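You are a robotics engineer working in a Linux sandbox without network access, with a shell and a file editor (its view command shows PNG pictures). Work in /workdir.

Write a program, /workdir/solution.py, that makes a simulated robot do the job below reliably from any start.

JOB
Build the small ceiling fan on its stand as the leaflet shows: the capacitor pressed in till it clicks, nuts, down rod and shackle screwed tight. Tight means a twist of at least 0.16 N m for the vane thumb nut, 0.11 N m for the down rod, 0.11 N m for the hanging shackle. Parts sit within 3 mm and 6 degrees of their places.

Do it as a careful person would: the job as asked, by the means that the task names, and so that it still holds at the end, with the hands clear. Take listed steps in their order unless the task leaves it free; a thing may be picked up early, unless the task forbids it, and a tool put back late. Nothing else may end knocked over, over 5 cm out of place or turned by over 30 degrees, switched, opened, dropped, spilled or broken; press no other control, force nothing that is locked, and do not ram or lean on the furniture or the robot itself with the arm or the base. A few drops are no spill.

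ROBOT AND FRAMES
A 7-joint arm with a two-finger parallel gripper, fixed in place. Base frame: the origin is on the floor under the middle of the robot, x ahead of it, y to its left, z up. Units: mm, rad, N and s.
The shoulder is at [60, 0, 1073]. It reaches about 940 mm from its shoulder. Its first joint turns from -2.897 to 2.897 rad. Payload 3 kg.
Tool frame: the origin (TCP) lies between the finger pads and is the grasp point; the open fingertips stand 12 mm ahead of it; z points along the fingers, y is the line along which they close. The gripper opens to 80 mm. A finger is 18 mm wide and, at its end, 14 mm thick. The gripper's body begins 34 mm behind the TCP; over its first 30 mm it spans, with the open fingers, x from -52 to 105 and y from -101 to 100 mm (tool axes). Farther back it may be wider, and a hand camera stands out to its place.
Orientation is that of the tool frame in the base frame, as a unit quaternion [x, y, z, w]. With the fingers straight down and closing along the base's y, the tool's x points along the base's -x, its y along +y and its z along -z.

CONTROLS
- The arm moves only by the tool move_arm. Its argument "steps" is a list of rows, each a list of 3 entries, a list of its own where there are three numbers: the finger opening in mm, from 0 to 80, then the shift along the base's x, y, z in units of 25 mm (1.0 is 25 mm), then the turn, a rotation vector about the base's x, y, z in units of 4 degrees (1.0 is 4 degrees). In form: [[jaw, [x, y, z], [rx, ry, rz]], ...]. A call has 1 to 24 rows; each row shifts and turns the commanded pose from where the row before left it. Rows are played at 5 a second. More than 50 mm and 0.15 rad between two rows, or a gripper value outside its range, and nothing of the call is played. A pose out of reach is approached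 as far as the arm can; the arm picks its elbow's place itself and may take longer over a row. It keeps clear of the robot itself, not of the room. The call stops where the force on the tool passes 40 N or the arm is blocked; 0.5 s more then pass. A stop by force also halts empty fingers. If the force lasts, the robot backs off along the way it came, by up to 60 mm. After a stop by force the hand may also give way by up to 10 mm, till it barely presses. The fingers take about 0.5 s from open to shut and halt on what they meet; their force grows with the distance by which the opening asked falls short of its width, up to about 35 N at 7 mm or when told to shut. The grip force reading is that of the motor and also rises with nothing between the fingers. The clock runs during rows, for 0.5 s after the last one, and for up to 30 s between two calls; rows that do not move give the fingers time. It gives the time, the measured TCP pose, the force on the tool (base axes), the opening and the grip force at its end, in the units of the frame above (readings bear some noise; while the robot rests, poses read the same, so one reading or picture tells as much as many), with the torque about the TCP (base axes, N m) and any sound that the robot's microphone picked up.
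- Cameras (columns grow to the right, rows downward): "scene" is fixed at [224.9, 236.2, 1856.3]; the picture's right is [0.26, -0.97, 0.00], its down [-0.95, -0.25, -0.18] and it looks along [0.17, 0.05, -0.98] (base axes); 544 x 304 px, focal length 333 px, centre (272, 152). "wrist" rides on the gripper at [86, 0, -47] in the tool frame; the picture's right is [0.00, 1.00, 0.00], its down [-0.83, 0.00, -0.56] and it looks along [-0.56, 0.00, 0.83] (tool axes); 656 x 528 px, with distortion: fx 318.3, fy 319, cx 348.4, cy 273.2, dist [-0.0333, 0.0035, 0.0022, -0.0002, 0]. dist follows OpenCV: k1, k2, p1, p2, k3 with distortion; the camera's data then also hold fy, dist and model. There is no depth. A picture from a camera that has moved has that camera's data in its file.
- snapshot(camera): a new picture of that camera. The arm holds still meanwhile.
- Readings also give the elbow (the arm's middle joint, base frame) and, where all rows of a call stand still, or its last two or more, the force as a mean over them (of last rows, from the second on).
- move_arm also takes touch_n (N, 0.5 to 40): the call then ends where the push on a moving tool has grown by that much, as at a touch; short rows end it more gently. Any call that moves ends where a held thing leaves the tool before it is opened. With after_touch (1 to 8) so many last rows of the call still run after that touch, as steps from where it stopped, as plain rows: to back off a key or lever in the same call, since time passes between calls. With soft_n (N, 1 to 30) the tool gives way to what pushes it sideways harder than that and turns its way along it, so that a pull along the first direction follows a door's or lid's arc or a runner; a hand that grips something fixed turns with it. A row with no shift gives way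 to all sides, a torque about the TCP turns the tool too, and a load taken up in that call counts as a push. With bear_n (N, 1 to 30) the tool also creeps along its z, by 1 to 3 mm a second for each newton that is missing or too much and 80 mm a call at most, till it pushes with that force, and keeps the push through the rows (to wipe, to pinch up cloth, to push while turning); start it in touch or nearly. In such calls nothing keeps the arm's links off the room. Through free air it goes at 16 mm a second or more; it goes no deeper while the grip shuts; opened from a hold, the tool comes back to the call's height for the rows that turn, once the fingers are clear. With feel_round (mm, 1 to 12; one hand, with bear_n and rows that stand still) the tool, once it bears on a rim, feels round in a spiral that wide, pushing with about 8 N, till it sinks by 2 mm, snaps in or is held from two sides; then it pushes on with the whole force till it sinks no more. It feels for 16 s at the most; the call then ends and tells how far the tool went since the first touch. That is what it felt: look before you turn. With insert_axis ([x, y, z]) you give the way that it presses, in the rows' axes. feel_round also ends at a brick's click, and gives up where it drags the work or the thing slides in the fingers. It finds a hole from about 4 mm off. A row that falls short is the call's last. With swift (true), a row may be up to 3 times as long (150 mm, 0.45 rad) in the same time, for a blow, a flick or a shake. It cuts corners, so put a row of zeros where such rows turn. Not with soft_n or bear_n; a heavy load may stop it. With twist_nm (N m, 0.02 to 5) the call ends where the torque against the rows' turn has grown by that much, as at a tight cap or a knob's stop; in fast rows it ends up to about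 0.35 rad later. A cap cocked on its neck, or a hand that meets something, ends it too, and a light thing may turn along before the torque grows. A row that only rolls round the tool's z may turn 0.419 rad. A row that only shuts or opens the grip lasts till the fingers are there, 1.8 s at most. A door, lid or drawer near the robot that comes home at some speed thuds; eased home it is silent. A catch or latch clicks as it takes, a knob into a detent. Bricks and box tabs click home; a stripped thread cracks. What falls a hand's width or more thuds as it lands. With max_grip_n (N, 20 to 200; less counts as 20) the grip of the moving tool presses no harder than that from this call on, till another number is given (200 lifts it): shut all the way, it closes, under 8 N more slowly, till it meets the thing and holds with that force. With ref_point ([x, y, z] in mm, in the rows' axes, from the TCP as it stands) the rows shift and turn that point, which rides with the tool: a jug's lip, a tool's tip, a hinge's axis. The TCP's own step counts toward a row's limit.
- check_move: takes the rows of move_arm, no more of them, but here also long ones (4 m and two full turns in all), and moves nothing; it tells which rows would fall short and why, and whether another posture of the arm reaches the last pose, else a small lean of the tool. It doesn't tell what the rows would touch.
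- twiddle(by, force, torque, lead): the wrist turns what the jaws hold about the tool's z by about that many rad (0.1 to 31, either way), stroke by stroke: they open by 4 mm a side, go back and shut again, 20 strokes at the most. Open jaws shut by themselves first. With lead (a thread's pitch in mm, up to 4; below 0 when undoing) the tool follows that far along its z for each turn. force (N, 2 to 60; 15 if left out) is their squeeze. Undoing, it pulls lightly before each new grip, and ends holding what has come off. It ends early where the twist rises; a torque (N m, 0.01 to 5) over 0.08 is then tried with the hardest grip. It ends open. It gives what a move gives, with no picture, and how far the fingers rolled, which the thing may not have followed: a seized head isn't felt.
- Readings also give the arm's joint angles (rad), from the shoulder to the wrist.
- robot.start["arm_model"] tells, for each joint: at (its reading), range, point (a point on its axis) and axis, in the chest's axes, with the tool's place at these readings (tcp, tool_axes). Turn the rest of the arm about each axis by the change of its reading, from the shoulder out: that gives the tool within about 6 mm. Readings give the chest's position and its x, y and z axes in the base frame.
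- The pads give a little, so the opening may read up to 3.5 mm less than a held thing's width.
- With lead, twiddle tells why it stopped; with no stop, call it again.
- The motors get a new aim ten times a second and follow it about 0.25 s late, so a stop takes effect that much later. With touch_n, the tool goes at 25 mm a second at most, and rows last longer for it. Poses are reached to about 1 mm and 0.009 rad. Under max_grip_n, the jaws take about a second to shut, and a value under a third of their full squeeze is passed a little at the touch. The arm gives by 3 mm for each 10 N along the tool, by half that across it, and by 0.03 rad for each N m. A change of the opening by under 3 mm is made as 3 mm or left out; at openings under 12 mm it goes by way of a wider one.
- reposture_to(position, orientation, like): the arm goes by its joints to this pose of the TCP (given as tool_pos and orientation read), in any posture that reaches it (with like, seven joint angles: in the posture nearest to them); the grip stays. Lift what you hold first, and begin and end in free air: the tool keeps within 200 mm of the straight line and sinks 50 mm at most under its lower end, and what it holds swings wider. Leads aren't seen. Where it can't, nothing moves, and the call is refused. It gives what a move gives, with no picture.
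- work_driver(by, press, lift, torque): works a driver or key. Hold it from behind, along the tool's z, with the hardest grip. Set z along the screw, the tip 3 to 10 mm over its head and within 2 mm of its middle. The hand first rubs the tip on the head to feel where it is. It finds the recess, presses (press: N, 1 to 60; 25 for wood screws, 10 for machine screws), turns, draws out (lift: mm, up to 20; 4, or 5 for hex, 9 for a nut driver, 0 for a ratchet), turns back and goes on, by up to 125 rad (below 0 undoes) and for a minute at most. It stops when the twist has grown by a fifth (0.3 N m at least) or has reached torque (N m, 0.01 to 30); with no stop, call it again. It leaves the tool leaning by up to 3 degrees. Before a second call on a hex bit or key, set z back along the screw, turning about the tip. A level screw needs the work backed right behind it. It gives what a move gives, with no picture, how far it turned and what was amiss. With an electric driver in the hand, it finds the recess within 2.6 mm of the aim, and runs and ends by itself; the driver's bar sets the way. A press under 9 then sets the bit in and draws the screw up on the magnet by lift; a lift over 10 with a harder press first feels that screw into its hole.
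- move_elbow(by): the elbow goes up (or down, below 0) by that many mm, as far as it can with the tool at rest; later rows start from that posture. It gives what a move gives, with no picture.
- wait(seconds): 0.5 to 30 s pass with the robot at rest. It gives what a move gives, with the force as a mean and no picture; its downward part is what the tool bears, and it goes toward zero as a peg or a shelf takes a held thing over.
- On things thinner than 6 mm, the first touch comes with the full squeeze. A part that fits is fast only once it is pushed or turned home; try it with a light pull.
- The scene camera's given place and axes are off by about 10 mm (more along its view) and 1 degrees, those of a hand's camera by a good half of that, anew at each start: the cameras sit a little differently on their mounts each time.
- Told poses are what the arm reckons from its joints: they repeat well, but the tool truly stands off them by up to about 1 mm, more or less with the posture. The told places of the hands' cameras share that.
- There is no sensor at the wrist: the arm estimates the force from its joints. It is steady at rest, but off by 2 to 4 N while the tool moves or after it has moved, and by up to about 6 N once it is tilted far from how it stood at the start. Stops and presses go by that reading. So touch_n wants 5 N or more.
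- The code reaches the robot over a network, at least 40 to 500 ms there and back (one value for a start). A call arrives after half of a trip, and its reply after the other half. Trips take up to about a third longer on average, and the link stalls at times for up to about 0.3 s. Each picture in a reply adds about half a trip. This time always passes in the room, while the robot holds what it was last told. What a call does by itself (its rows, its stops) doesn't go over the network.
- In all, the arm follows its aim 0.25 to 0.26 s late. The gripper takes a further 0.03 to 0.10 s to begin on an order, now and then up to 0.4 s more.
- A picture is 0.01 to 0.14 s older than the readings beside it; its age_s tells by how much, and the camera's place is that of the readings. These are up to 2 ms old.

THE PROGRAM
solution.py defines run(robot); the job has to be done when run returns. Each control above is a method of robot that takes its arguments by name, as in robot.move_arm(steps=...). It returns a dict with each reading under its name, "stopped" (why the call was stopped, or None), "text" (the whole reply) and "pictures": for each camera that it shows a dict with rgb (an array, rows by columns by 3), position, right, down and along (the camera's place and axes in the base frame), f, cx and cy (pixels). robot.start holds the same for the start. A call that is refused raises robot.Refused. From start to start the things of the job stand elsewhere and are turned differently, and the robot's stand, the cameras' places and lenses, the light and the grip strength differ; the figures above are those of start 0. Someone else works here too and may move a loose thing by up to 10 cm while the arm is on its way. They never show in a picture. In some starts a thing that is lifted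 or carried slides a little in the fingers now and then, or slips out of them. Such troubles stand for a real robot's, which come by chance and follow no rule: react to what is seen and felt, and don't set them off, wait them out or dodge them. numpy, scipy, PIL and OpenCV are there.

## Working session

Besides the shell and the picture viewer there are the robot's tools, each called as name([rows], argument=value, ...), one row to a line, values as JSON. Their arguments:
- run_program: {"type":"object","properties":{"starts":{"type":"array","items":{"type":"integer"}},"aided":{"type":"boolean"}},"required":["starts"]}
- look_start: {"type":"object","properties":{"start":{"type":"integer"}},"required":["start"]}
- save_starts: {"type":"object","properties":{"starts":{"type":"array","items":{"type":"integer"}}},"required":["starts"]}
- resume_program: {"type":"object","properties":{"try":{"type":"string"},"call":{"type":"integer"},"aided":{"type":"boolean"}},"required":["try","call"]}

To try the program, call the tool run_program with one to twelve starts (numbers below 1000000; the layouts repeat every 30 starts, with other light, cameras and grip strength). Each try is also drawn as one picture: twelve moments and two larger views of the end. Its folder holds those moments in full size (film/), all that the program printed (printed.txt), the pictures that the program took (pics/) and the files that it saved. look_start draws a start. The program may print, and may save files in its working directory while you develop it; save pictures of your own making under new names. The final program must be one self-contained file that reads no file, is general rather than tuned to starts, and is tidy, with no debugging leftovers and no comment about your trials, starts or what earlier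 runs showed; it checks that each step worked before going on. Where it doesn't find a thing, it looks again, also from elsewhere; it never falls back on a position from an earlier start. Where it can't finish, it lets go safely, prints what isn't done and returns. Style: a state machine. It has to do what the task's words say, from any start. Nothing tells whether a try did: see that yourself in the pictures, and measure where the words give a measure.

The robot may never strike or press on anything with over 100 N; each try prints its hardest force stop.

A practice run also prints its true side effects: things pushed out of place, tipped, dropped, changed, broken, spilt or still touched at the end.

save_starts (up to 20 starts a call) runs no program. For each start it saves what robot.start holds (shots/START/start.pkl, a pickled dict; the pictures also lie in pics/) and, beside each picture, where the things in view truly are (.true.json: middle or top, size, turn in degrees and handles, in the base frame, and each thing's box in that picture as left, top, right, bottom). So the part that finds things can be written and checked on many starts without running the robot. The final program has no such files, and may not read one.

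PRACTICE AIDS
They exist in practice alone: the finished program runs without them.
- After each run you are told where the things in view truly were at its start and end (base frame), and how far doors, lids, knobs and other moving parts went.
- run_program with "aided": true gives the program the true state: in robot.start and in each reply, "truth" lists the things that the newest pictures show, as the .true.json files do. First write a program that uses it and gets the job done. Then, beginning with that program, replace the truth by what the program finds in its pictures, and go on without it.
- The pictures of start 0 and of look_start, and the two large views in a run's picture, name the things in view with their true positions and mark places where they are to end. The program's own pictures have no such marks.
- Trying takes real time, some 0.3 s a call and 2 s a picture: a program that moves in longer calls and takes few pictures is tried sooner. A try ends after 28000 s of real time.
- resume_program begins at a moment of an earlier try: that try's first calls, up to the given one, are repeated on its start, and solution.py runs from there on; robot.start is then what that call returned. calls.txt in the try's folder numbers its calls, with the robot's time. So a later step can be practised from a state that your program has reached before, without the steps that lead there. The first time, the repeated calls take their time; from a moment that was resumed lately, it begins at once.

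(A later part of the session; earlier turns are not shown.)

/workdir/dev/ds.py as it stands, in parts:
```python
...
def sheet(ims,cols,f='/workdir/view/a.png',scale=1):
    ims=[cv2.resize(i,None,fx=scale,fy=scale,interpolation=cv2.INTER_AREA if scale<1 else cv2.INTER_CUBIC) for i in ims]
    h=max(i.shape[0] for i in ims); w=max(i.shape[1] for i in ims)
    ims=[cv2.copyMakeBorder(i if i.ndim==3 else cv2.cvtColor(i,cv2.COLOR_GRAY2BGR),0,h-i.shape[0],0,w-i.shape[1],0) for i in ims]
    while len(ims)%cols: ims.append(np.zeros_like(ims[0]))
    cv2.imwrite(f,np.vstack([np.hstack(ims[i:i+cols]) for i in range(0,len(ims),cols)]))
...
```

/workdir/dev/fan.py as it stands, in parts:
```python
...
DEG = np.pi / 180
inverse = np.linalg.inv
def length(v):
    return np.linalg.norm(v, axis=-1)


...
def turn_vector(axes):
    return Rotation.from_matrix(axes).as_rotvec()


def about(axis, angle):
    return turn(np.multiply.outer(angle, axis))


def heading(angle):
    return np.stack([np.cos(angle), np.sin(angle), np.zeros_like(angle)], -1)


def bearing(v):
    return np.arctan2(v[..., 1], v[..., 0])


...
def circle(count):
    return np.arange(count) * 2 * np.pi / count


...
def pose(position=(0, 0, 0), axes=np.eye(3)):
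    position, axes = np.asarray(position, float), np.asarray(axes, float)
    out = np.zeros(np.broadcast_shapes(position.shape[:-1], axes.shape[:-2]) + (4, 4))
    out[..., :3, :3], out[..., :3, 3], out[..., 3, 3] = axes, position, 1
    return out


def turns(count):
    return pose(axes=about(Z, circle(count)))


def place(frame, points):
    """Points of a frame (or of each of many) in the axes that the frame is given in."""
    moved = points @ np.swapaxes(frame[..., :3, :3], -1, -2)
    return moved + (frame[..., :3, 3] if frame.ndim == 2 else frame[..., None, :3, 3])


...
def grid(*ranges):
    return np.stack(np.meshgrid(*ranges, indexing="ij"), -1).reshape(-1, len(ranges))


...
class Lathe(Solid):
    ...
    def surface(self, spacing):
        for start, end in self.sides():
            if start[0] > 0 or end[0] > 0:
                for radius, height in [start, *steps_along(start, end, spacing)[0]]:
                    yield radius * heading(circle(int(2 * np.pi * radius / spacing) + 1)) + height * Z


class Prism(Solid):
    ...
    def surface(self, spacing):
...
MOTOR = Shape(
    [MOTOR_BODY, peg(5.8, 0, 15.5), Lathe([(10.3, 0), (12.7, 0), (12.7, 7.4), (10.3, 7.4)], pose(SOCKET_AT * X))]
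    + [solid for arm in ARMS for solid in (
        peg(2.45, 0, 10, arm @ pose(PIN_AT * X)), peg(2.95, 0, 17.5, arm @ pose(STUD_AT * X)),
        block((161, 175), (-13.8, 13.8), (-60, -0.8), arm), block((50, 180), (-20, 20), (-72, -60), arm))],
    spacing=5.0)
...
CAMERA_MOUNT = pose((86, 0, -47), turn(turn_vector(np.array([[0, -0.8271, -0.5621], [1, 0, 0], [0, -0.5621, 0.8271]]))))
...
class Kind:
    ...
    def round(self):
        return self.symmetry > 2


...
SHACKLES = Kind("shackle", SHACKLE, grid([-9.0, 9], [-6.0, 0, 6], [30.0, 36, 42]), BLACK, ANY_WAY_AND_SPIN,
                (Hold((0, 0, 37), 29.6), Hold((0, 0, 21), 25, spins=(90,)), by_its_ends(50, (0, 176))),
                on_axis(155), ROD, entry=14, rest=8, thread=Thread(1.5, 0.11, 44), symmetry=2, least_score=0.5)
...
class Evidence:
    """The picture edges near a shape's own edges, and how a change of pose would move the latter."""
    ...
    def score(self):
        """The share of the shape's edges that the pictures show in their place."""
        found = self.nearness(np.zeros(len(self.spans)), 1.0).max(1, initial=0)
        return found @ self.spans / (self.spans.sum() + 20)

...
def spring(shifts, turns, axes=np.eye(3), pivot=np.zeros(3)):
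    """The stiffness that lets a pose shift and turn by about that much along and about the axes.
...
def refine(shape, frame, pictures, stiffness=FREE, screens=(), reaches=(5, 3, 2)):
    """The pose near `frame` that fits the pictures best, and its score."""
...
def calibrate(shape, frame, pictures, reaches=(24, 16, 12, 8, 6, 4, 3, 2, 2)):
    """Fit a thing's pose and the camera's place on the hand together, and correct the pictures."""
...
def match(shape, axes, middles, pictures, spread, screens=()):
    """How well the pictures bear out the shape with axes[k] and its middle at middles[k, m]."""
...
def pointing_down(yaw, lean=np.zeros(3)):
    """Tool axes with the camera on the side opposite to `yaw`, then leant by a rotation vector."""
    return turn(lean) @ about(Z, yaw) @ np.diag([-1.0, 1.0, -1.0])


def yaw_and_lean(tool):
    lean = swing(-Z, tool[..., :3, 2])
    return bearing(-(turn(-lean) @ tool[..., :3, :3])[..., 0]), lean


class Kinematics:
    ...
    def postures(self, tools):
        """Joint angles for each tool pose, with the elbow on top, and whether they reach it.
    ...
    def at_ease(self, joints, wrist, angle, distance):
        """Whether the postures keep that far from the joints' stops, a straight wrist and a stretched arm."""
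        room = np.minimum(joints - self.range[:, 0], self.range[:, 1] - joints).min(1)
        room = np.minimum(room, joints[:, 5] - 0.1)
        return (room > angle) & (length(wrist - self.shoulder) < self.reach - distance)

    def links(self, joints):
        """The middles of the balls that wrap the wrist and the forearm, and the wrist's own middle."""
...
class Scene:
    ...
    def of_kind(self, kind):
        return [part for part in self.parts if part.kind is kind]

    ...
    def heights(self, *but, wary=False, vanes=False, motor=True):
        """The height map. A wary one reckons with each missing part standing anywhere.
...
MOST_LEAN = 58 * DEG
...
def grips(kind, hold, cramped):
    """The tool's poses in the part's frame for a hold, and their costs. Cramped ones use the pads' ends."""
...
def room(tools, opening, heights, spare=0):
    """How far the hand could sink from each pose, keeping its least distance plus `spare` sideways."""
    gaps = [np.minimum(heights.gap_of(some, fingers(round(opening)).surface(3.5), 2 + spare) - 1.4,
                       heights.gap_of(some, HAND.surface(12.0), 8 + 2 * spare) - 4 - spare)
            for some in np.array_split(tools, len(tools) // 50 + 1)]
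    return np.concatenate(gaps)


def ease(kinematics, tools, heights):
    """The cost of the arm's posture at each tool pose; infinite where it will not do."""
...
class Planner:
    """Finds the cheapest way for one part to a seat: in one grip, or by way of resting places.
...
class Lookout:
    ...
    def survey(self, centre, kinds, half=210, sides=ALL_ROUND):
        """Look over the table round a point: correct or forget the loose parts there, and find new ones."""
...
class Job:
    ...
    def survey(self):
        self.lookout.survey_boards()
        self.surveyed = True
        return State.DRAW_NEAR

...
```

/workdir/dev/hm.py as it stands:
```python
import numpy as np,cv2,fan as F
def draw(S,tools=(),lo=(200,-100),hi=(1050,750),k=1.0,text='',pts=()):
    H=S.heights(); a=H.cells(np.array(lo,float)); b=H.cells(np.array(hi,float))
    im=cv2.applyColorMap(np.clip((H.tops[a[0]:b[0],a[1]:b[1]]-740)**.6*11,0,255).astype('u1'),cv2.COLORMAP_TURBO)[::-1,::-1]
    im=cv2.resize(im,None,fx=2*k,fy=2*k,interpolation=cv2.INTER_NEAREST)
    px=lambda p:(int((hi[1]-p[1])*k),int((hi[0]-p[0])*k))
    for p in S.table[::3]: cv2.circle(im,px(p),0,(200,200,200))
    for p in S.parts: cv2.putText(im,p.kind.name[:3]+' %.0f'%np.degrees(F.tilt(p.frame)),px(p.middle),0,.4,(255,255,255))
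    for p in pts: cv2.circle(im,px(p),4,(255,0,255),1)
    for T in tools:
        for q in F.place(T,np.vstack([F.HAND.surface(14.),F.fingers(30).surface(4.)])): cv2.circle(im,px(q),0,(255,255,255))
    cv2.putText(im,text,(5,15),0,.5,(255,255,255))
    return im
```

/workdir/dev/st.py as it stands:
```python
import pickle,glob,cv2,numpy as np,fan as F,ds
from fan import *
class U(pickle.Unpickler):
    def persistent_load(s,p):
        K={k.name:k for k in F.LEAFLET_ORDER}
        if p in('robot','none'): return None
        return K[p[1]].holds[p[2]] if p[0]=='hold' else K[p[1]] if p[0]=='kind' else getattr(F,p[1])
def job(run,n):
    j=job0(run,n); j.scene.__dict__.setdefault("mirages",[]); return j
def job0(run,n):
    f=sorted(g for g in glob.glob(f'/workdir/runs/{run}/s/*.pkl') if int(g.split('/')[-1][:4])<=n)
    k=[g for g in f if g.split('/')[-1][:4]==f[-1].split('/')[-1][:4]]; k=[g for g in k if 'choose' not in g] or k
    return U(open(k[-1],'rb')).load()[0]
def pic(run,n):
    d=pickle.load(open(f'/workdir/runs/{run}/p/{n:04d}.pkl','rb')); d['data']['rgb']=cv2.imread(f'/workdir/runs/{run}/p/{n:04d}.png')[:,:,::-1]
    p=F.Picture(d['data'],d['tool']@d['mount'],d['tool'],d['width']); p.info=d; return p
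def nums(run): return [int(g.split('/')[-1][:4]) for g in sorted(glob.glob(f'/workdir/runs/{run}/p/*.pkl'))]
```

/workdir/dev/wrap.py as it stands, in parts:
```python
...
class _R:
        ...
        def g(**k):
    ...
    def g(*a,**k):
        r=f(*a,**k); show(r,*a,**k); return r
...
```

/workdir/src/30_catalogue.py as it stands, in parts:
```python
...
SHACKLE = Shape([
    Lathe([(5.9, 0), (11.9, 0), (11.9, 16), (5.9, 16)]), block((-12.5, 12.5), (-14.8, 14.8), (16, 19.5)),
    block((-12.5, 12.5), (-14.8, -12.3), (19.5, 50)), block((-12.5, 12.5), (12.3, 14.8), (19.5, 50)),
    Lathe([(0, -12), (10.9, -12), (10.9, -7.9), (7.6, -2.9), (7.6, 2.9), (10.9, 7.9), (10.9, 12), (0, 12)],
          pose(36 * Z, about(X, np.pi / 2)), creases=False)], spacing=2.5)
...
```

View /workdir/view/a.png

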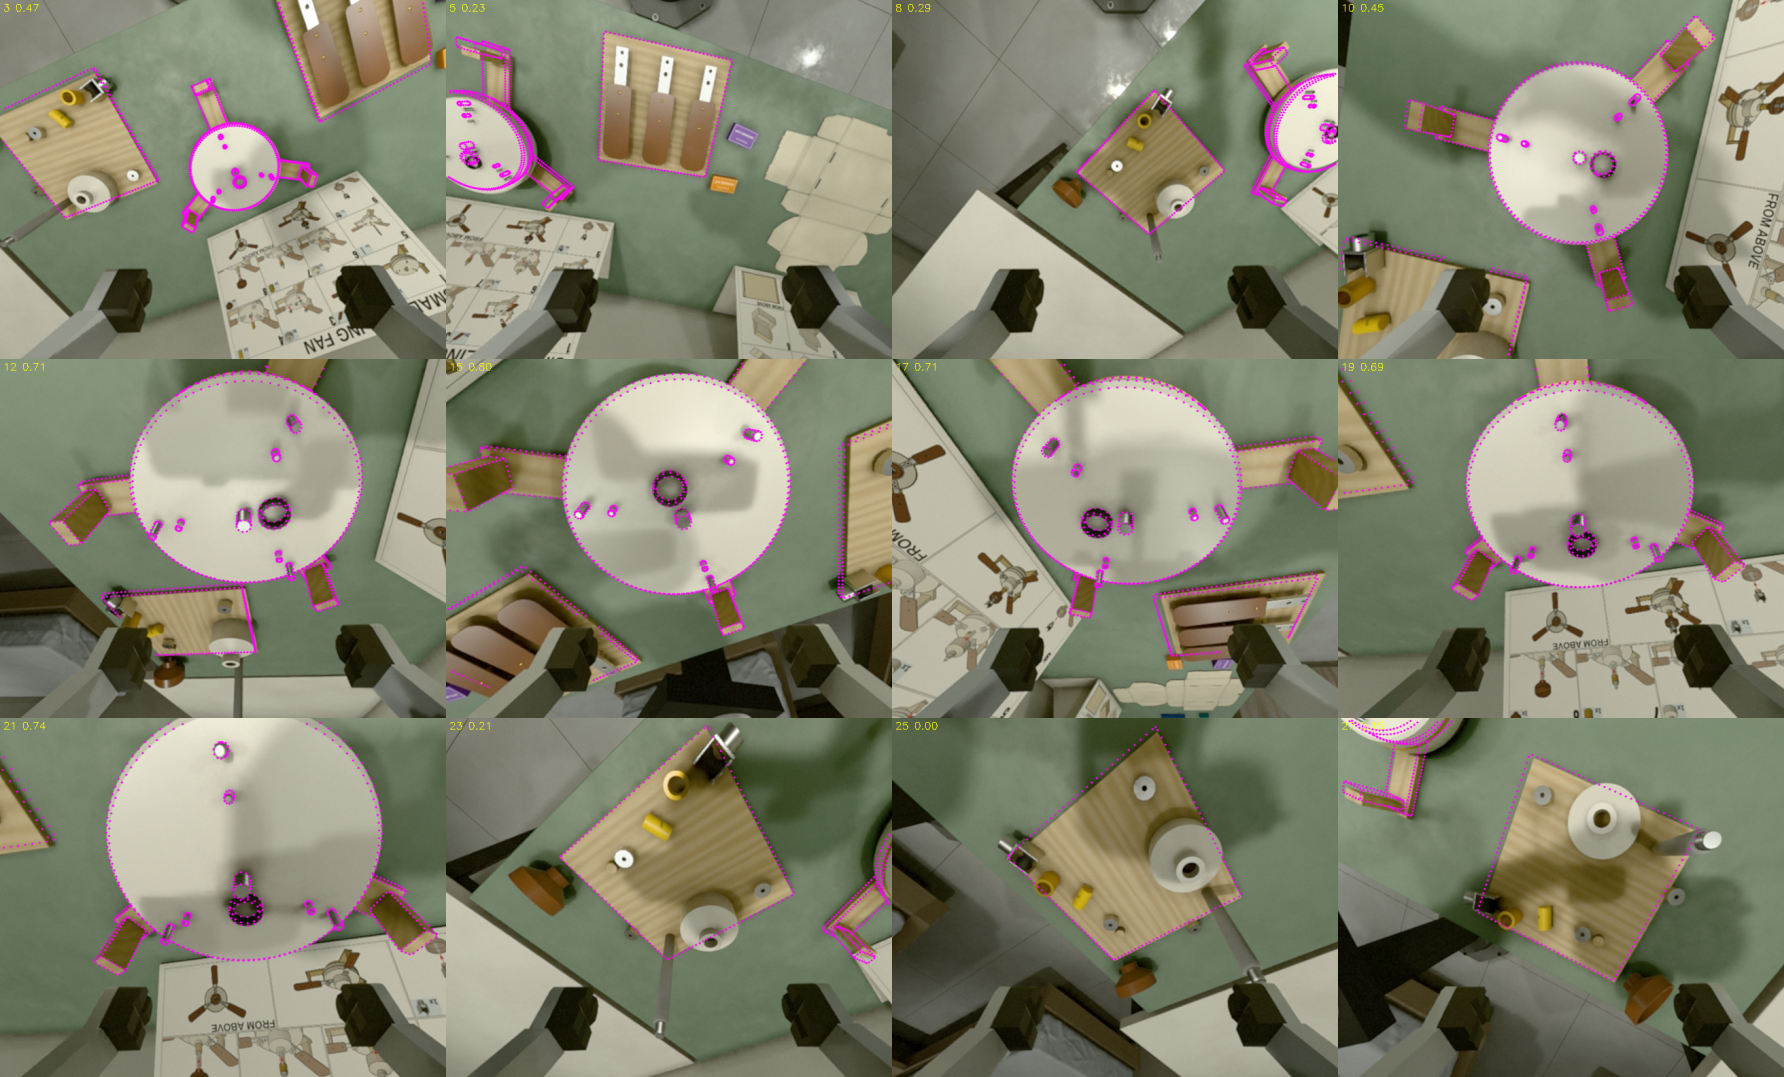

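```bash
cd /workdir/dev; export OMP_NUM_THREADS=1; cat > t39.py <<'E'
from st import *
import sys
def show(m): e=inverse(CAMERA_MOUNT)@m; return np.r_[e[:3,3],np.degrees(turn_vector(e[:3,:3]))].round(2)
for run in sorted(g.split('/')[-1] for g in glob.glob('../runs/02[123]_*')):
    n0=int(sorted(glob.glob(f'../runs/{run}/s/*survey.pkl'))[0].split('/')[-1][:4])
    J=job(run,n0); S=J.scene; P=[pic(run,n) for n in nums(run) if n<=n0]
    for p in P: p.camera=p.tool@J.arm.mount
    sc=[Evidence(MOTOR,S.motor,[p],(),2).score() for p in P]
    f,s=calibrate(MOTOR,S.motor,P,(8,6,4,3,2,2)); f,s=calibrate(MOTOR,f,P,(4,3,2,2))
    print(run,show(J.arm.mount),np.round(sc,2),'\n           ',show(inverse(P[0].tool)@P[0].camera),np.round([Evidence(MOTOR,f,[p],(),2).score() for p in P],2),(f-S.motor)[:2,3])
E
python t39.py
```

```text
021_start16 [ 2.35  0.56 -5.42  0.04  0.43 -0.15] [0.79 0.56 0.49 0.75 0.79 0.82 0.79 0.77 0.78] 
            [ 2.53  0.48 -5.45  0.01  0.33  0.13] [0.8  0.76 0.74 0.75 0.79 0.81 0.79 0.77 0.79] [-0.02  0.04]
021_start18 [-2.09 -3.43 -1.75  0.32  0.35 -0.34] [0.75 0.78 0.75 0.72 0.77 0.84 0.81 0.71 0.72] 
            [-2.09 -3.47 -1.77  0.31  0.34 -0.29] [0.76 0.79 0.76 0.72 0.77 0.84 0.81 0.72 0.72] [-0.01  0.  ]
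021_start21 [ 4.04 -0.6   5.69 -0.24 -0.3  -0.13] [0.73 0.53 0.49 0.69 0.72 0.78 0.71 0.69 0.69] 
            [ 3.61 -0.58  5.71 -0.23 -0.14 -0.35] [0.74 0.7  0.71 0.68 0.72 0.78 0.72 0.69 0.68] [0.01 0.02]
021_start23 [-0.99 -1.1   4.95 -0.37 -0.17 -0.13] [0.8  0.82 0.65 0.79 0.79 0.86 0.82 0.76 0.8 ] 
            [-0.85 -1.57  4.97 -0.5  -0.22 -0.06] [0.83 0.82 0.78 0.75 0.79 0.86 0.81 0.78 0.8 ] [-0.01 -0.02]
021_start24 [ 0.94  0.43 -1.81 -0.43 -0.05  0.43] [0.77 0.72 0.81 0.85 0.78 0.85 0.82 0.81 0.84] 
            [ 0.78  0.17 -1.81 -0.5   0.01  0.33] [0.81 0.84 0.83 0.84 0.78 0.85 0.82 0.82 0.84] [-0.02 -0.  ]
021_start28 [-6.87 -4.16  1.07  0.47 -0.08  0.4 ] [0.73 0.47 0.54 0.77 0.72 0.83 0.78 0.75 0.76] 
            [-6.53 -4.57  1.03  0.36 -0.21  0.63] [0.79 0.78 0.75 0.76 0.73 0.83 0.78 0.75 0.75] [-0.05  0.03]
022_start30 [ 5.5   3.69  5.03  0.11  0.45 -0.69] [0.75 0.62 0.61 0.71 0.74 0.79 0.71 0.67 0.7 ] 
            [ 5.73  3.68  5.02  0.1   0.34 -0.49] [0.75 0.74 0.71 0.71 0.74 0.79 0.7  0.67 0.7 ] [0.03 0.01]
022_start31 [ 2.46  5.03 10.44  0.4  -0.25 -0.63] [0.73 0.64 0.68 0.69 0.7  0.76 0.69 0.69 0.66] 
            [ 2.32  4.92 10.45  0.38 -0.18 -0.75] [0.74 0.71 0.69 0.68 0.7  0.76 0.69 0.69 0.67] [-0.01  0.01]
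022_start32 [ 2.18  4.17 10.66 -0.23  0.1   0.23] [0.82 0.72 0.79 0.82 0.79 0.82 0.82 0.78 0.79] 
            [ 2.36  4.21 10.65 -0.22  0.07  0.13] [0.82 0.81 0.82 0.82 0.79 0.82 0.81 0.78 0.79] [-0.02  0.01]
022_start51 [ 3.4   4.35 -0.44 -0.54  0.35  0.17] [0.76 0.66 0.73 0.78 0.77 0.8  0.79 0.76 0.75] 
            [ 3.43  4.48 -0.46 -0.51  0.32  0.27] [0.76 0.72 0.77 0.78 0.76 0.8  0.79 0.76 0.75] [0.01 0.01]
022_start53 [ 3.09 -2.58  1.91 -0.55  0.33 -0.43] [0.75 0.74 0.7  0.76 0.77 0.85 0.75 0.75 0.77] 
            [ 3.02 -2.66  1.93 -0.57  0.37 -0.55] [0.76 0.79 0.75 0.76 0.77 0.84 0.75 0.75 0.77] [-0.01 -0.  ]
022_start54 [ 1.68 -6.36 -7.25 -0.56  0.15  0.36] [0.75 0.75 0.7  0.73 0.72 0.81 0.77 0.72 0.73] 
            [ 1.69 -6.3  -7.24 -0.54  0.14  0.39] [0.75 0.75 0.71 0.73 0.72 0.81 0.77 0.72 0.73] [0.01 0.  ]
023_start33 [-3.18 -2.42 -7.96 -0.15  0.45 -0.45] [0.81 0.47 0.46 0.79 0.71 0.77 0.82 0.8  0.82] 
            [-2.9  -2.61 -7.92 -0.19  0.3   0.03] [0.81 0.84 0.82 0.77 0.71 0.75 0.81 0.81 0.82] [0.   0.03]
023_start34 [-1.73 -2.04  4.59  0.28 -0.25  0.07] [0.76 0.72 0.77 0.76 0.77 0.83 0.79 0.74 0.76] 
            [-1.86 -2.27  4.6   0.21 -0.2   0.  ] [0.78 0.79 0.77 0.75 0.77 0.84 0.79 0.74 0.76] [ 0.01 -0.01]
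023_start35 [ 6.23 -0.22 -3.87 -0.21  0.65  0.04] [0.81 0.75 0.8  0.81 0.8  0.82 0.84 0.82 0.83] 
            [ 6.4  -0.17 -3.87 -0.2   0.59  0.12] [0.81 0.82 0.84 0.81 0.8  0.81 0.84 0.83 0.83] [0.01 0.  ]
023_start36 [ 6.96  1.19 -1.57 -0.31 -0.16  0.24] [0.73 0.67 0.6  0.71 0.75 0.78 0.76 0.73 0.73] 
            [ 7.09  1.17 -1.61 -0.32 -0.21  0.36] [0.73 0.71 0.67 0.71 0.75 0.78 0.76 0.73 0.72] [ 0.   -0.01]
023_start37 [-2.7   0.56 13.31  0.17  0.37  0.03] [0.78 0.66 0.58 0.79 0.75 0.85 0.79 0.79 0.74] 
            [-2.37  0.35 13.3   0.11  0.24  0.25] [0.79 0.82 0.83 0.78 0.76 0.85 0.79 0.79 0.72] [ 0.01 -0.04]
023_start38 [-5.16  0.22  5.56 -0.09  1.24 -0.19] [0.47 0.23 0.29 0.45 0.71 0.8  0.71 0.69 0.74] 
            [-3.66  0.66  5.51  0.04  0.56  0.98] [0.73 0.76 0.64 0.48 0.68 0.76 0.71 0.69 0.72] [0.09 0.02]
```

```bash
cd /workdir/dev; export OMP_NUM_THREADS=1; cat > t40.py <<'E'
from st import *
import sys
def show(m): e=inverse(CAMERA_MOUNT)@m; return np.r_[e[:3,3],np.degrees(turn_vector(e[:3,:3]))].round(2)
run='023_start38'
J=job(run,21); S=J.scene; P=[pic(run,n) for n in nums(run) if n<=21]
for p in P: p.camera=p.tool@J.arm.mount
f=S.motor
for i in range(4):
    f,s=calibrate(MOTOR,f,P,(12,8,6,4,3,2,2)); print(show(inverse(P[0].tool)@P[0].camera),np.round([Evidence(MOTOR,f,[p],(),2).score() for p in P],2),f[:2,3],np.degrees(bearing(f[:3,0])))
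for p in P:
    g,s=refine(MOTOR,f,[p],spring((5,5,5),(1e-5,1e-5,.1)),reaches=(8,5,3,2)); print((g-f)[:3,3],np.degrees(bearing(g[:3,0])-bearing(f[:3,0])).round(2),round(s,2),p.info['data'].get('age_s'),p.tool[:3,3])
print(P[0].info['data'].keys())
E
python t40.py; head -24 ../runs/023_start38/calls.txt | tr '\n' ';'
```

```text
[-3.65  0.66  5.51  0.04  0.56  0.98] [0.73 0.76 0.64 0.48 0.68 0.76 0.71 0.69 0.72] [627.72 384.61] 45.04844182540312
[-3.66  0.66  5.51  0.04  0.56  0.98] [0.73 0.76 0.64 0.48 0.68 0.76 0.71 0.69 0.72] [627.72 384.61] 45.04694745081231
[-3.66  0.66  5.51  0.04  0.56  0.98] [0.73 0.76 0.64 0.48 0.68 0.76 0.71 0.69 0.72] [627.72 384.6 ] 45.04794025796543
[-3.66  0.66  5.51  0.04  0.56  0.98] [0.73 0.76 0.64 0.48 0.68 0.76 0.71 0.69 0.72] [627.72 384.61] 45.04819097823632
[ 0.21 -0.73  0.38] -0.12 0.76 0.107 [ 576.15  342.36 1177.6 ]
[ 0.5   0.05 -1.22] -0.16 0.78 0.12 [ 278.89  551.03 1177.72]
[-0.09 -1.33 -0.19] -0.21 0.74 0.123 [ 653.39    1.45 1178.1 ]
[ 0.67 -0.93 -0.57] -0.22 0.72 0.12 [673.72 354.05 959.73]
[ 0.02 -0.28 -0.55] -0.03 0.73 0.1 [619.36 396.9  933.04]
[-0.03  0.32  0.23] 0.01 0.81 0.116 [617.66 388.79 932.54]
[-0.07 -0.3   0.25] 0.1 0.75 0.104 [632.05 364.81 932.78]
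[-0.34 -0.    0.12] 0.04 0.75 0.122 [613.18 377.46 933.21]
[0.09 0.14 0.03] 0.01 0.75 0.123 [630.98 389.58 906.93]
dict_keys(['position', 'right', 'down', 'along', 'f', 'cx', 'cy', 'fy', 'dist', 'model', 'age_s', 'rgb'])
1 0.1 s snapshot;2 5.1 s move_arm;3 5.2 s snapshot;4 10.4 s move_arm;5 10.4 s snapshot;6 16.0 s move_arm;7 19.0 s move_arm;8 19.0 s snapshot;9 24.9 s move_arm;10 25.0 s snapshot;11 27.7 s move_arm;12 27.8 s snapshot;13 33.4 s move_arm;14 38.7 s move_arm;15 38.8 s snapshot;16 43.3 s move_arm;17 43.4 s snapshot;18 47.7 s move_arm;19 47.8 s snapshot;20 49.2 s move_arm;21 49.3 s snapshot;22 57.5 s move_arm;23 57.5 s snapshot;24 61.9 s move_arm;
```

```bash
cd /workdir/dev; export OMP_NUM_THREADS=1; cat ../src/30_catalogue.py; cat > t41.py <<'E'
from st import *
import hm
run='023_start33'
J=job(run,470); S=J.scene; K=J.kinematics; p=S.of_kind(SHACKLES)[0]; k=SHACKLES
print(p.frame,p.middle)
P=Planner(K,S,p,0)
for cr in (False,True):
  for h in k.holds:
    g=grips(k,h,cr)[0]; frames=p.frame@turns(2); T=(frames[None]@g[:,None]).reshape(-1,4,4)
    a=(-T[:,2,2]>np.cos(MOST_LEAN))&(np.abs(T[:,2,1])<.8); r=room(T,h.opening,P.now); e=ease(K,T,P.now)
    print(len(T),a.sum(),(a&(r>=0)).sum(),(a&np.isfinite(e)).sum(),(a&(r>=0)&np.isfinite(e)).sum(),r[a&np.isfinite(e)].max(initial=-99))
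n=[n for n in nums(run) if n>452]
ds.sheet([ds.draw(pic(run,m),[(SHACKLE,p.frame)]) for m in n[:3]],3,scale=.8)
E
python t41.py
```

```text
# ------------------------------------------------------------------ the things' shapes
# The z of a part points up when the part is fitted. The motor's origin is the middle of its
# top, with x toward the capacitor's socket; a vane's origin is the same point.

TABLE = 740.0
BOARD_TOP = TABLE + 8
VANE_RESTS = TABLE + 19.5
MOTOR_TOP = TABLE + 72
ARMS = pose(axes=about(Z, np.array([180, 60, -60]) * DEG))
PIN_AT, STUD_AT, SOCKET_AT = 55.0, 76.0, 25.0


def rounded(x, y, radius, start, end):
    return [(x + radius * np.cos(a), y + radius * np.sin(a)) for a in np.linspace(start, end, 4) * DEG]


MOTOR_BODY = Lathe([(0, -52), (68, -52), (88, -38), (93, -24.2), (93, -19.3), (93, -3), (90, 0), (0, 0)])
MOTOR = Shape(
    [MOTOR_BODY, peg(5.8, 0, 15.5), Lathe([(10.3, 0), (12.7, 0), (12.7, 7.4), (10.3, 7.4)], pose(SOCKET_AT * X))]
    + [solid for arm in ARMS for solid in (
        peg(2.45, 0, 10, arm @ pose(PIN_AT * X)), peg(2.95, 0, 17.5, arm @ pose(STUD_AT * X)),
        block((161, 175), (-13.8, 13.8), (-60, -0.8), arm), block((50, 180), (-20, 20), (-72, -60), arm))],
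    spacing=5.0)
MOTOR_AND_FEET = Shape([peg(90, -1, 0), *(block((50, 180), (-20, 20), (-61, -60), arm) for arm in ARMS)])
BOARD = Shape([block((-125, 125), (-125, 125), (-8, 0))], spacing=8.0)
BOARD_PEG = Shape([peg(7, 0, 12)])
BOARD_RESTS = Shape([block((x - 4, x + 4), (y - 9, y + 9), (0, 11.5)) for x in (-55, 20) for y in (-85, 0, 85)])
LEAFLET = Shape([block((5, 302), (-210, 210), (-1, 0), pose(axes=about(Y, -60.5 * DEG)))], spacing=8.0)
VANE = Shape([
    block((46.2, 200), (-11, 11), (0, 6)),
    Lathe([(2.95, 5.9), (3.0, 5.9), (3.0, 6), (2.95, 6)], pose(PIN_AT * X)),
    Lathe([(3.55, 5.9), (3.6, 5.9), (3.6, 6), (3.55, 6)], pose(STUD_AT * X)),
    Prism(rounded(117.7, -16.5, 7.7, 180, 270) + rounded(240, -8, 20, 270, 360)
          + rounded(240, 8, 20, 0, 90) + rounded(117.7, 16.5, 7.7, 90, 180),
          -2.5, 0, pose(8.5 * Z, about(X, 7.2 * DEG)))], spacing=4.0)
NUT = Shape([Lathe([(2.9, 0), (7, 0), (7, 4), (12.3, 4), (12.3, 14), (2.9, 14)])])
CAPACITOR = Shape([Lathe([(0, 0), (8.6, 0), (9.85, 1.2), (9.85, 36), (0, 36)])])
ROD = Shape([Lathe([(0, 0), (8.8, 0), (8.8, 150), (5.2, 154), (5.2, 169), (0, 169)])], spacing=3.0)
MOTOR_CANOPY = Shape([Lathe([(40, 0), (43.7, 0), (43.7, 40), (16, 54), (16, 68), (9.35, 68), (9.35, 52), (40, 37)])],
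                     spacing=4.0)
SLEEVE = Shape([Lathe([(9.7, 0), (14, 0), (14, 30), (9.7, 30)])])
CEILING_CANOPY = Shape([Lathe([(9.8, 0), (15, 0), (15, 10), (38.7, 27), (38.7, 48), (34.6, 48), (34.6, 29),
                               (9.8, 12)])], spacing=4.0)
SHACKLE = Shape([
    Lathe([(5.9, 0), (11.9, 0), (11.9, 16), (5.9, 16)]), block((-12.5, 12.5), (-14.8, 14.8), (16, 19.5)),
    block((-12.5, 12.5), (-14.8, -12.3), (19.5, 50)), block((-12.5, 12.5), (12.3, 14.8), (19.5, 50)),
    Lathe([(0, -12), (10.9, -12), (10.9, -7.9), (7.6, -2.9), (7.6, 2.9), (10.9, 7.9), (10.9, 12), (0, 12)],
          pose(36 * Z, about(X, np.pi / 2)), creases=False)], spacing=2.5)

# The hand, in the tool frame.
CAMERA_MOUNT = pose((86, 0, -47), turn(turn_vector(np.array([[0, -0.8271, -0.5621], [1, 0, 0], [0, -0.5621, 0.8271]]))))
HAND = Shape([
    block((-23, 23), (-101, 101), (-50, -34)), block((-32, 32), (-101, 101), (-100, -48)),
    block((-52, -31), (-35, 35), (-85, -41)), block((30, 76), (-20, 20), (-100, -62)),
    block((74, 108), (-22, 22), (-85, -46)), block((-88, 40), (-30, 30), (-145, -105)), peg(46, -190, -100)])


@functools.cache
def fingers(opening, grown=0.0):
    outline = np.array([(-grown, 12 + grown), (-grown, -6), (14 - grown, -34), (38 + grown, -34),
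                        (14.5 + grown, -5), (14.5 + grown, 12 + grown)]) + (opening / 2, 0)
    across = np.array([[0, 0, 1], [1, 0, 0], [0, 1, 0]])
    return Shape([Prism(outline, -9 - grown, 9 + grown, pose(axes=about(Z, side) @ across)) for side in (0, np.pi)])


[[  -0.21    0.14   -0.97  751.71]
 [   0.12   -0.98   -0.16 -568.4 ]
 [  -0.97   -0.15    0.19  751.48]
 [   0.      0.      0.      1.  ]] [ 727.48 -572.47  756.1 ]
452 170 107 0 0 -99.0
540 0 0 0 0 -99.0
270 87 15 0 0 -99.0
2368 860 559 0 0 -99.0
2700 0 0 0 0 -99.0
1350 435 133 0 0 -99.0
```

View /workdir/view/a.png

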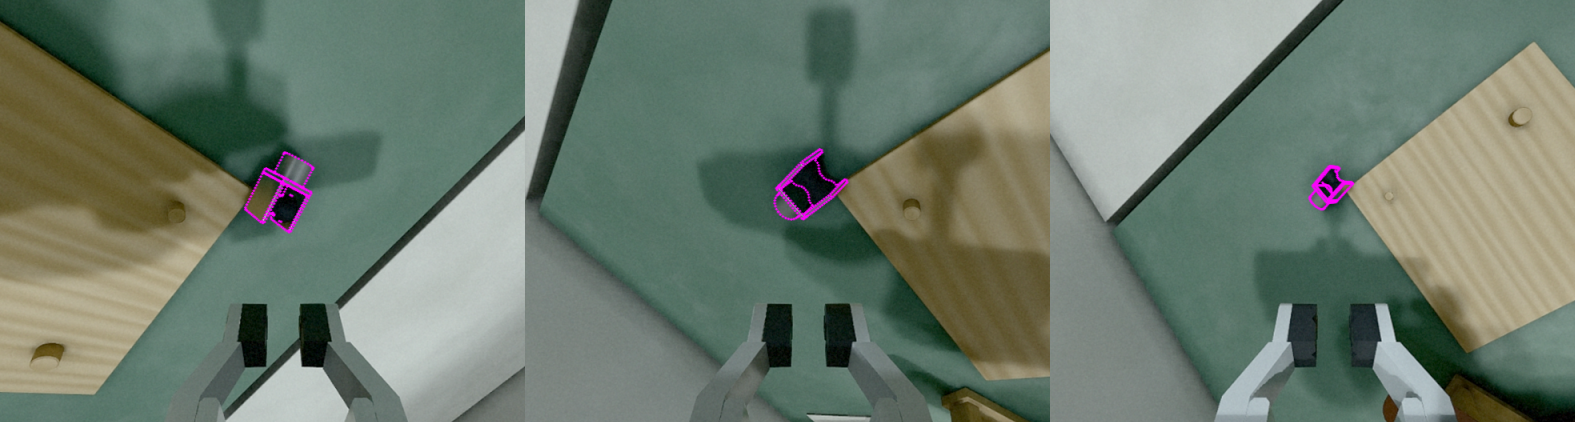

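```bash
cd /workdir; head -3 survey.txt | cut -c1-900; cat src/20_shapes.py
```

```text
== 0 [417.9, -104.9, 1101.2] [0.1, 0.1, 1073.0] [ 224.9  236.2 1856.3] 333.4 318.3
   capacitor [486, 80, 758] [20, 20, 36] yaw 50.0 tilt 90 [746.0, 770.0] 
   ceiling canopy [583, -10, 772] [78, 78, 48] yaw 120.0 tilt 0 [748.0, 796.0] 
# ------------------------------------------------------------------------------ shapes

class Solid:
    """A body made from a flat outline. Its edges are points, each with a short piece of line."""

    CELL = 0.2

    def __init__(self, outline, filled, low, high, frame):
        self.outline, self.frame = np.array(outline, float), pose() if frame is None else frame
        self.middle = (np.array(low) + high) / 2
        self.radius = length(np.subtract(high, low)) / 2
        self.corner = filled.min(0) - 1
        mask = np.zeros(((filled.max(0) + 1 - self.corner) / self.CELL).astype(int)[::-1], np.uint8)
        cv2.fillPoly(mask, [np.round((filled - self.corner) / self.CELL).astype(np.int32)], 1)
        self.mask = cv2.erode(mask, np.ones((5, 5), np.uint8)).astype(bool)

    def within_outline(self, u, v):
        column = ((u - self.corner[0]) / self.CELL + 0.5).astype(int).clip(0, self.mask.shape[1] - 1)
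        row = ((v - self.corner[1]) / self.CELL + 0.5).astype(int).clip(0, self.mask.shape[0] - 1)
        return self.mask[row, column]

    def sides(self):
        return zip(self.outline, np.roll(self.outline, -1, 0))

    def hides(self, points, eye):
        """Which of the points lie behind this body, seen from the eye."""
        rays = unit(eye - points)
        nearest = np.sum((self.middle - points) * rays, 1)
        half = np.sqrt(np.maximum(self.radius ** 2 - length(self.middle - points) ** 2 + nearest ** 2, 0))
        enter, leave = np.maximum(nearest - half, 0.3), np.minimum(nearest + half, length(eye - points))
        hidden = leave > enter
        if hidden.any():
            depth = enter[hidden, None] + np.outer((leave - enter)[hidden], np.linspace(0, 1, 48) ** 1.5)
            hidden[hidden] = self.contains(points[hidden, None] + depth[..., None] * rays[hidden, None]).any(1)
        return hidden


class Lathe(Solid):
    """An outline of (radius, height) pairs, listed up the outside and spun about z."""

    def __init__(self, outline, frame=None, creases=True):
        filled, self.creases = np.array(outline, float), creases
        (_, bottom), (radius, top) = filled.min(0), filled.max(0)
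        filled[filled[:, 0] == 0, 0] = -2
        super().__init__(outline, filled, (-radius, 0, bottom), (radius, 0, top), frame)

    def contains(self, points):
        return self.within_outline(np.hypot(points[..., 0], points[..., 1]), points[..., 2])

    def edges(self, eye, spacing):
        for start, end in self.sides():
            if start[0] > 0 and self.creases:
                angles = circle(max(10, int(2 * np.pi * start[0] / spacing)))
                yield (start[0] * heading(angles) + start[1] * Z,
                       heading(angles + np.pi / 2) * start[0] * angles[1])
            widen, rise = end - start
            if rise > 0 and start[0] > 0:
                grazing = (start[0] + widen * (eye[2] - start[1]) / rise) / max(length(eye[:2]), 1e-6)
                for side in (-1, 1) if abs(grazing) < 1 else ():
                    out = heading(bearing(eye) + side * np.arccos(grazing))
                    yield line_edge(start[0] * out + start[1] * Z, end[0] * out + end[1] * Z, spacing)

    def surface(self, spacing):
        for start, end in self.sides():
            if start[0] > 0 or end[0] > 0:
                for radius, height in [start, *steps_along(start, end, spacing)[0]]:
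                    yield radius * heading(circle(int(2 * np.pi * radius / spacing) + 1)) + height * Z


class Prism(Solid):
    """An outline in x and y, drawn out along z."""

    def __init__(self, outline, bottom, top, frame=None):
        filled = np.array(outline, float)
        super().__init__(outline, filled, (*filled.min(0), bottom), (*filled.max(0), top), frame)
        self.levels = (bottom, top)

    def contains(self, points):
        return (self.within_outline(points[..., 0], points[..., 1])
                & (points[..., 2] > self.levels[0] + 0.25) & (points[..., 2] < self.levels[1] - 0.25))

    def edges(self, eye, spacing):
        for start, end in self.sides():
            for level in self.levels:
                yield line_edge(np.r_[start, level], np.r_[end, level], spacing)
            if len(self.outline) == 4:
                yield line_edge(np.r_[start, self.levels[0]], np.r_[start, self.levels[1]], spacing)

    def surface(self, spacing):
        rim = np.vstack([[start, *steps_along(start, end, spacing)[0]] for start, end in self.sides()])
        face = grid(*(np.arange(low, high, spacing) for low, high in zip(rim.min(0), rim.max(0))))
        face = face[self.within_outline(*face.T)]
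        for level in np.linspace(*self.levels, int(np.ptp(self.levels) / spacing) + 2):
            yield np.c_[rim, np.full(len(rim), level)]
        for level in self.levels:
            yield np.c_[face, np.full(len(face), level)]


def line_edge(start, end, spacing):
    points, piece = steps_along(start, end, spacing)
    return points, np.tile(unit(end - start) * piece, (len(points), 1))


def block(x, y, z, frame=None):
    return Prism([(x[0], y[0]), (x[1], y[0]), (x[1], y[1]), (x[0], y[1])], *z, frame)


def peg(radius, bottom, top, frame=None):
    return Lathe([(0, bottom), (radius, bottom), (radius, top), (0, top)], frame)


class Shape:
    """A rigid thing as a union of solids. `spacing` is the distance between its edge points."""

    def __init__(self, solids, spacing=2.0):
        self.solids, self.spacing = solids, spacing

    def hides(self, points, eye):
        hidden = np.zeros(len(points), bool)
        for solid in self.solids:
            back = inverse(solid.frame)
            hidden[~hidden] = solid.hides(place(back, points[~hidden]), place(back, eye))
        return hidden

    def contains(self, points):
        return np.any([solid.contains(place(inverse(solid.frame), points)) for solid in self.solids], 0)

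    def edges(self, eye):
        """The edges and outlines that show from the eye: points and their pieces of line."""
        points, pieces = [], []
        for solid in self.solids:
            for at, along in solid.edges(place(inverse(solid.frame), eye), self.spacing):
                points.append(place(solid.frame, at))
                pieces.append(along @ solid.frame[:3, :3].T)
        points, pieces = np.vstack(points), np.vstack(pieces)
        seen = ~self.hides(points, eye)
        return points[seen], pieces[seen]

    @functools.cache
    def surface(self, spacing):
        return np.vstack([place(solid.frame, np.vstack(list(solid.surface(spacing)))) for solid in self.solids])

    def middle(self):
        points = self.surface(4.0)
        return (points.min(0) + points.max(0)) / 2

    def radius(self):
        return length(self.surface(4.0) - self.middle).max()
```

```bash
cd /workdir; python - <<'E'
import re,numpy as np
s=None;out={}
for l in open('survey.txt'):
    if l.startswith('=='): s=int(l.split()[1]); out[s]=[]; continue
    m=re.match(r'\s+(.*?) \[([-\d]+), ([-\d]+), ([-\d]+)\].*tilt (\d+)',l)
    if m and any(k in m[1] for k in('capac','canopy','sleeve','nut','rod','shackle')):
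        r=np.hypot(int(m[2])-60,int(m[3]))
        if r>800: out[s].append('%s r%.0f t%s'%(m[1].split()[-1][:4],r,m[5]))
for s in out:
    if out[s]: print(s,out[s])
E
sed -n '/^== 3 /,/^== 4 /p' survey.txt | grep -i "shackle"; for s in 9 10 22 26 29; do sed -n "/^== $s /,/^== $((s+1)) /p" survey.txt | grep -c "nut"; done
```

```text
2 ['rod r816 t0']
3 ['rod r805 t0', 'shac r879 t78']
5 ['rod r837 t0', 'cano r836 t10']
6 ['rod r827 t0', 'nut r838 t0']
8 ['rod r807 t0', 'nut r807 t16']
9 ['rod r808 t0', 'shac r845 t71']
11 ['rod r831 t0', 'nut r833 t0']
13 ['rod r820 t0']
15 ['capa r810 t90']
16 ['rod r818 t0', 'cano r815 t9']
20 ['slee r822 t90']
21 ['rod r830 t0', 'cano r803 t0', 'nut r829 t0', 'nut r806 t0']
22 ['rod r815 t0', 'shac r826 t95']
26 ['rod r831 t0', 'nut r834 t0']
28 ['rod r831 t0']
   hanging shackle [728, -572, 757] [30, 26, 50] yaw -83.0 tilt 78 [737.0, 777.0] 
3
3
3
3
3
```

```bash
cd /workdir/dev; export OMP_NUM_THREADS=1; cat > t42.py <<'E'
from st import *
import time
run='023_start33'
J=job(run,470); S=J.scene; K=J.kinematics; p=S.of_kind(SHACKLES)[0]; k=SHACKLES
H=S.heights(p)
def pinches(part):
    shape=part.kind.shape
    points=place(part.frame,shape.surface(3.0))-part.middle
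    yaw,way,lean=grid(circle(12)/2,circle(24),np.arange(0,59,7)*DEG).T
    axes=pointing_down(yaw,heading(way)*lean[:,None])
    axes=axes[np.abs(axes[:,2,1])<0.3]
    out=[]
    for R in axes:
        q=points@R
        for x in np.arange(q[:,0].min()+3,q[:,0].max(),7):
            slab=q[np.abs(q[:,0]-x)<11]
            for depth in (7,11,16):
                tip=slab[:,2].min()+depth
                pad=slab[(np.abs(slab[:,0]-x)<9)&(slab[:,2]<tip)]
                if len(pad)<8: continue
                lo,hi=pad[:,1].min(),pad[:,1].max()
                if np.ptp(slab[slab[:,2]<tip+2,1])>hi-lo+1.5 or not 10<hi-lo<65: continue
                a,b=pad[pad[:,1]<lo+.8].mean(0),pad[pad[:,1]>hi-.8].mean(0)
                out.append((pose(part.middle+R@(x,(lo+hi)/2,tip-12),R),hi-lo,length((a-b)[[0,2]])/(hi-lo),depth))
    return out
t=time.time(); o=pinches(p); print(len(o),time.time()-t)
T=np.array([a[0] for a in o]); W=np.array([a[1:] for a in o]); T=np.concatenate([T,T@pose(axes=about(Z,np.pi))]); W=np.vstack([W,W])
j,ok=K.postures(T); l,w=K.links(j); m=K.reach-length(w-K.shoulder); ok&=K.at_ease(j,w,.1,2)
print(ok.sum())
for i in np.flatnonzero(ok)[np.argsort(-m[ok])][:400]:
    r=room(T[i:i+1],W[i,0]+9,H)[0]
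    if r>=0: print(m[i].round(1),W[i],(inverse(p.frame)@T[i])[:3,3],(inverse(p.frame)@T[i])[:3,1],np.degrees(yaw_and_lean(T[i])[1]).round(),j[i])
E
python t42.py | head -40
```

```text
11542 1.4286677837371826
572
32.3 [11.85  1.07 11.  ] [-11.97 -18.49  48.39] [-0.32  0.8   0.51] [-25. -25.   0.] [-0.72  1.25  0.    1.07 -0.17  0.22 -3.45]
32.3 [11.85  1.07 11.  ] [-11.97 -18.49  48.39] [ 0.32 -0.8  -0.51] [-25. -25.   0.] [-0.72  1.25  0.    1.07 -0.17  0.22 -0.31]
21.2 [11.29  0.8  11.  ] [-13.44 -17.79  47.2 ] [ 0.28 -0.83 -0.48] [-20. -20.   0.] [-0.71  1.27  0.    0.96 -0.08  0.43 -0.39]
21.2 [11.29  0.8  11.  ] [-13.44 -17.79  47.2 ] [-0.28  0.83  0.48] [-20. -20.   0.] [-0.71  1.27  0.    0.96 -0.08  0.43 -3.53]
19.2 [31.58  0.06 11.  ] [-15.55  -4.29  54.27] [-0.27  0.93  0.25] [-11. -41.   0.] [-0.73  1.29  0.    0.93  0.93  0.39  1.63]
19.1 [32.7   0.04 11.  ] [-16.59  -4.86  53.18] [-0.06  0.91  0.41] [-11. -41.   0.] [-0.73  1.29  0.    0.93  0.92  0.39  1.9 ]
19.0 [35.12  0.11  7.  ] [ -4.87 -26.35  34.8 ] [0.17 0.12 0.98] [-47. -13.   0.] [-0.67  1.3   0.    0.93 -1.25  0.49 -1.48]
18.6 [34.23  0.23 16.  ] [-17.17  -5.2   45.64] [ 0.38 -0.88 -0.28] [-17. -30.   0.] [-0.72  1.31  0.    0.93  0.35  0.32 -1.02]
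18.5 [35.35  0.15  7.  ] [-11.95 -24.49  35.19] [0.17 0.12 0.98] [-47. -13.   0.] [-0.68  1.3   0.    0.92 -1.24  0.49 -1.5 ]
18.3 [44.87  0.1  16.  ] [-18.4   -7.6   39.11] [0.06 0.6  0.8 ] [-25. -25.   0.] [-0.72  1.32  0.    0.92 -0.13  0.29 -2.96]
18.3 [44.87  0.1  16.  ] [-18.4   -7.6   39.11] [-0.06 -0.6  -0.8 ] [-25. -25.   0.] [-0.72  1.32  0.    0.92 -0.13  0.29  0.18]
18.1 [36.19  0.04  7.  ] [-15.13 -22.26  36.5 ] [ 0.38 -0.02  0.92] [-47. -13.   0.] [-0.68  1.29  0.    0.92 -1.23  0.49 -1.25]
18.1 [44.64  0.17 16.  ] [-17.63  -7.16  39.44] [-0.13  0.72  0.68] [-25. -25.   0.] [-0.72  1.32  0.    0.92 -0.13  0.29 -3.22]
18.1 [34.04  0.38 16.  ] [-10.64 -18.29  35.66] [0.12 0.37 0.92] [-30. -18.   0.] [-0.71  1.31  0.    0.92 -0.54  0.38 -2.35]
18.0 [35.12  0.11  7.  ] [ -8.91 -26.95  35.09] [0.17 0.12 0.98] [-41. -11.   0.] [-0.68  1.3   0.    0.92 -0.97  0.5  -1.73]
17.5 [31.47  0.16 11.  ] [-21.    -4.63  49.89] [-0.27  0.93  0.25] [-11. -41.   0.] [-0.72  1.3   0.    0.91  0.9   0.39  1.67]
17.2 [33.45  0.24  7.  ] [-16.31 -21.89  34.98] [-0.06  0.26  0.97] [-47. -13.   0.] [-0.68  1.3   0.    0.91 -1.22  0.5  -1.78]
17.2 [37.7   0.21 16.  ] [-12.27 -16.2   36.38] [0.3  0.19 0.93] [-30. -18.   0.] [-0.71  1.31  0.    0.91 -0.53  0.39 -2.1 ]
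16.9 [34.89  0.09  7.  ] [-17.9  -20.8   35.51] [0.17 0.12 0.98] [-47. -13.   0.] [-0.68  1.3   0.    0.9  -1.21  0.5  -1.53]
16.6 [32.7   0.04 11.  ] [-22.34  -3.56  49.4 ] [-0.06  0.91  0.41] [-11. -41.   0.] [-0.73  1.3   0.    0.9   0.89  0.4   1.94]
16.6 [13.21  1.05 11.  ] [-17.39 -16.88  41.41] [-0.28  0.83  0.48] [-20. -20.   0.] [-0.71  1.3   0.    0.9  -0.08  0.46 -3.52]
16.6 [13.21  1.05 11.  ] [-17.39 -16.88  41.41] [ 0.28 -0.83 -0.48] [-20. -20.   0.] [-0.71  1.3   0.    0.9  -0.08  0.46 -0.38]
16.6 [33.68  0.2   7.  ] [-20.83 -19.9   33.83] [-0.07  0.23  0.97] [-54. -14.   0.] [-0.67  1.31  0.    0.9  -1.46  0.52 -1.57]
16.5 [41.45  0.35 16.  ] [-18.53  -6.07  38.23] [ 0.32 -0.8  -0.51] [-25. -25.   0.] [-0.72  1.33  0.    0.9  -0.13  0.3  -0.35]
16.5 [41.45  0.35 16.  ] [-18.53  -6.07  38.23] [-0.32  0.8   0.51] [-25. -25.   0.] [-0.72  1.33  0.    0.9  -0.13  0.3  -3.49]
16.4 [34.97  0.21 16.  ] [-13.68  -4.05  49.04] [-0.06  0.91  0.41] [-11. -41.   0.] [-0.72  1.32  0.    0.9   0.9   0.39  1.92]
16.4 [36.29  0.26 11.  ] [ -9.84 -21.08  34.88] [0.17 0.12 0.98] [-47. -13.   0.] [-0.68  1.32  0.    0.9  -1.22  0.49 -1.52]
16.3 [38.39  0.09 11.  ] [-12.7  -18.93  36.67] [ 0.38 -0.02  0.92] [-47. -13.   0.] [-0.68  1.31  0.    0.9  -1.22  0.49 -1.26]
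16.2 [34.89  0.09  7.  ] [-14.91 -23.24  35.3 ] [0.17 0.12 0.98] [-41. -11.   0.] [-0.68  1.3   0.    0.89 -0.95  0.51 -1.76]
16.1 [38.61  0.21 16.  ] [-11.21 -19.18  37.86] [0.38 0.2  0.9 ] [-20. -20.   0.] [-0.7   1.31  0.    0.89 -0.09  0.45 -2.47]
16.1 [38.61  0.21 16.  ] [-11.21 -19.18  37.86] [-0.38 -0.2  -0.9 ] [-20. -20.   0.] [-0.7   1.31  0.    0.89 -0.09  0.45  0.67]
16.1 [31.67  0.11 11.  ] [-13.97  -3.86  55.68] [-0.25  0.94  0.23] [ -9. -34.   0.] [-0.74  1.31  0.    0.89  0.63  0.47  1.9 ]
16.0 [33.26  0.05 11.  ] [-14.87  -4.92  54.24] [ 0.43 -0.9  -0.04] [ -9. -34.   0.] [-0.74  1.31  0.    0.89  0.63  0.47 -1.5 ]
16.0 [33.26  0.05 11.  ] [-14.87  -4.92  54.24] [-0.43  0.9   0.04] [ -9. -34.   0.] [-0.74  1.31  0.    0.89  0.63  0.47  1.64]
15.9 [36.05  0.21 11.  ] [ -6.4  -23.82  34.75] [0.17 0.12 0.98] [-41. -11.   0.] [-0.68  1.32  0.    0.89 -0.96  0.5  -1.75]
15.5 [35.18  0.1   7.  ] [-17.8  -20.59  36.68] [ 0.36 -0.04  0.93] [-41. -11.   0.] [-0.68  1.31  0.    0.89 -0.93  0.51 -1.52]
15.2 [33.47  0.25 11.  ] [-10.26 -21.69  35.39] [-0.04  0.28  0.96] [-41. -11.   0.] [-0.68  1.32  0.    0.88 -0.95  0.51 -2.03]
14.9 [33.69  0.09 16.  ] [-17.86  -3.82  45.93] [-0.27  0.93  0.25] [-11. -41.   0.] [-0.72  1.33  0.    0.88  0.88  0.4   1.69]Traceback (most recent call last):
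  File "/workdir/dev/t42.py", line 32, in <module>
    if r>=0: print(m[i].round(1),W[i],(inverse(p.frame)@T[i])[:3,3],(inverse(p.frame)@T[i])[:3,1],np.degrees(yaw_and_lean(T[i])[1]).round(),j[i])
             ~~~~~^^^^^^^^^^^^^^^^^^^^^^^^^^^^^^^^^^^^^^^^^^^^^^^^^^^^^^^^^^^^^^^^^^^^^^^^^^^^^^^^^^^^^^^^^^^^^^^^^^^^^^^^^^^^^^^^^^^^^^^^^^^^^^^
BrokenPipeError: [Errno 32] Broken pipe
```

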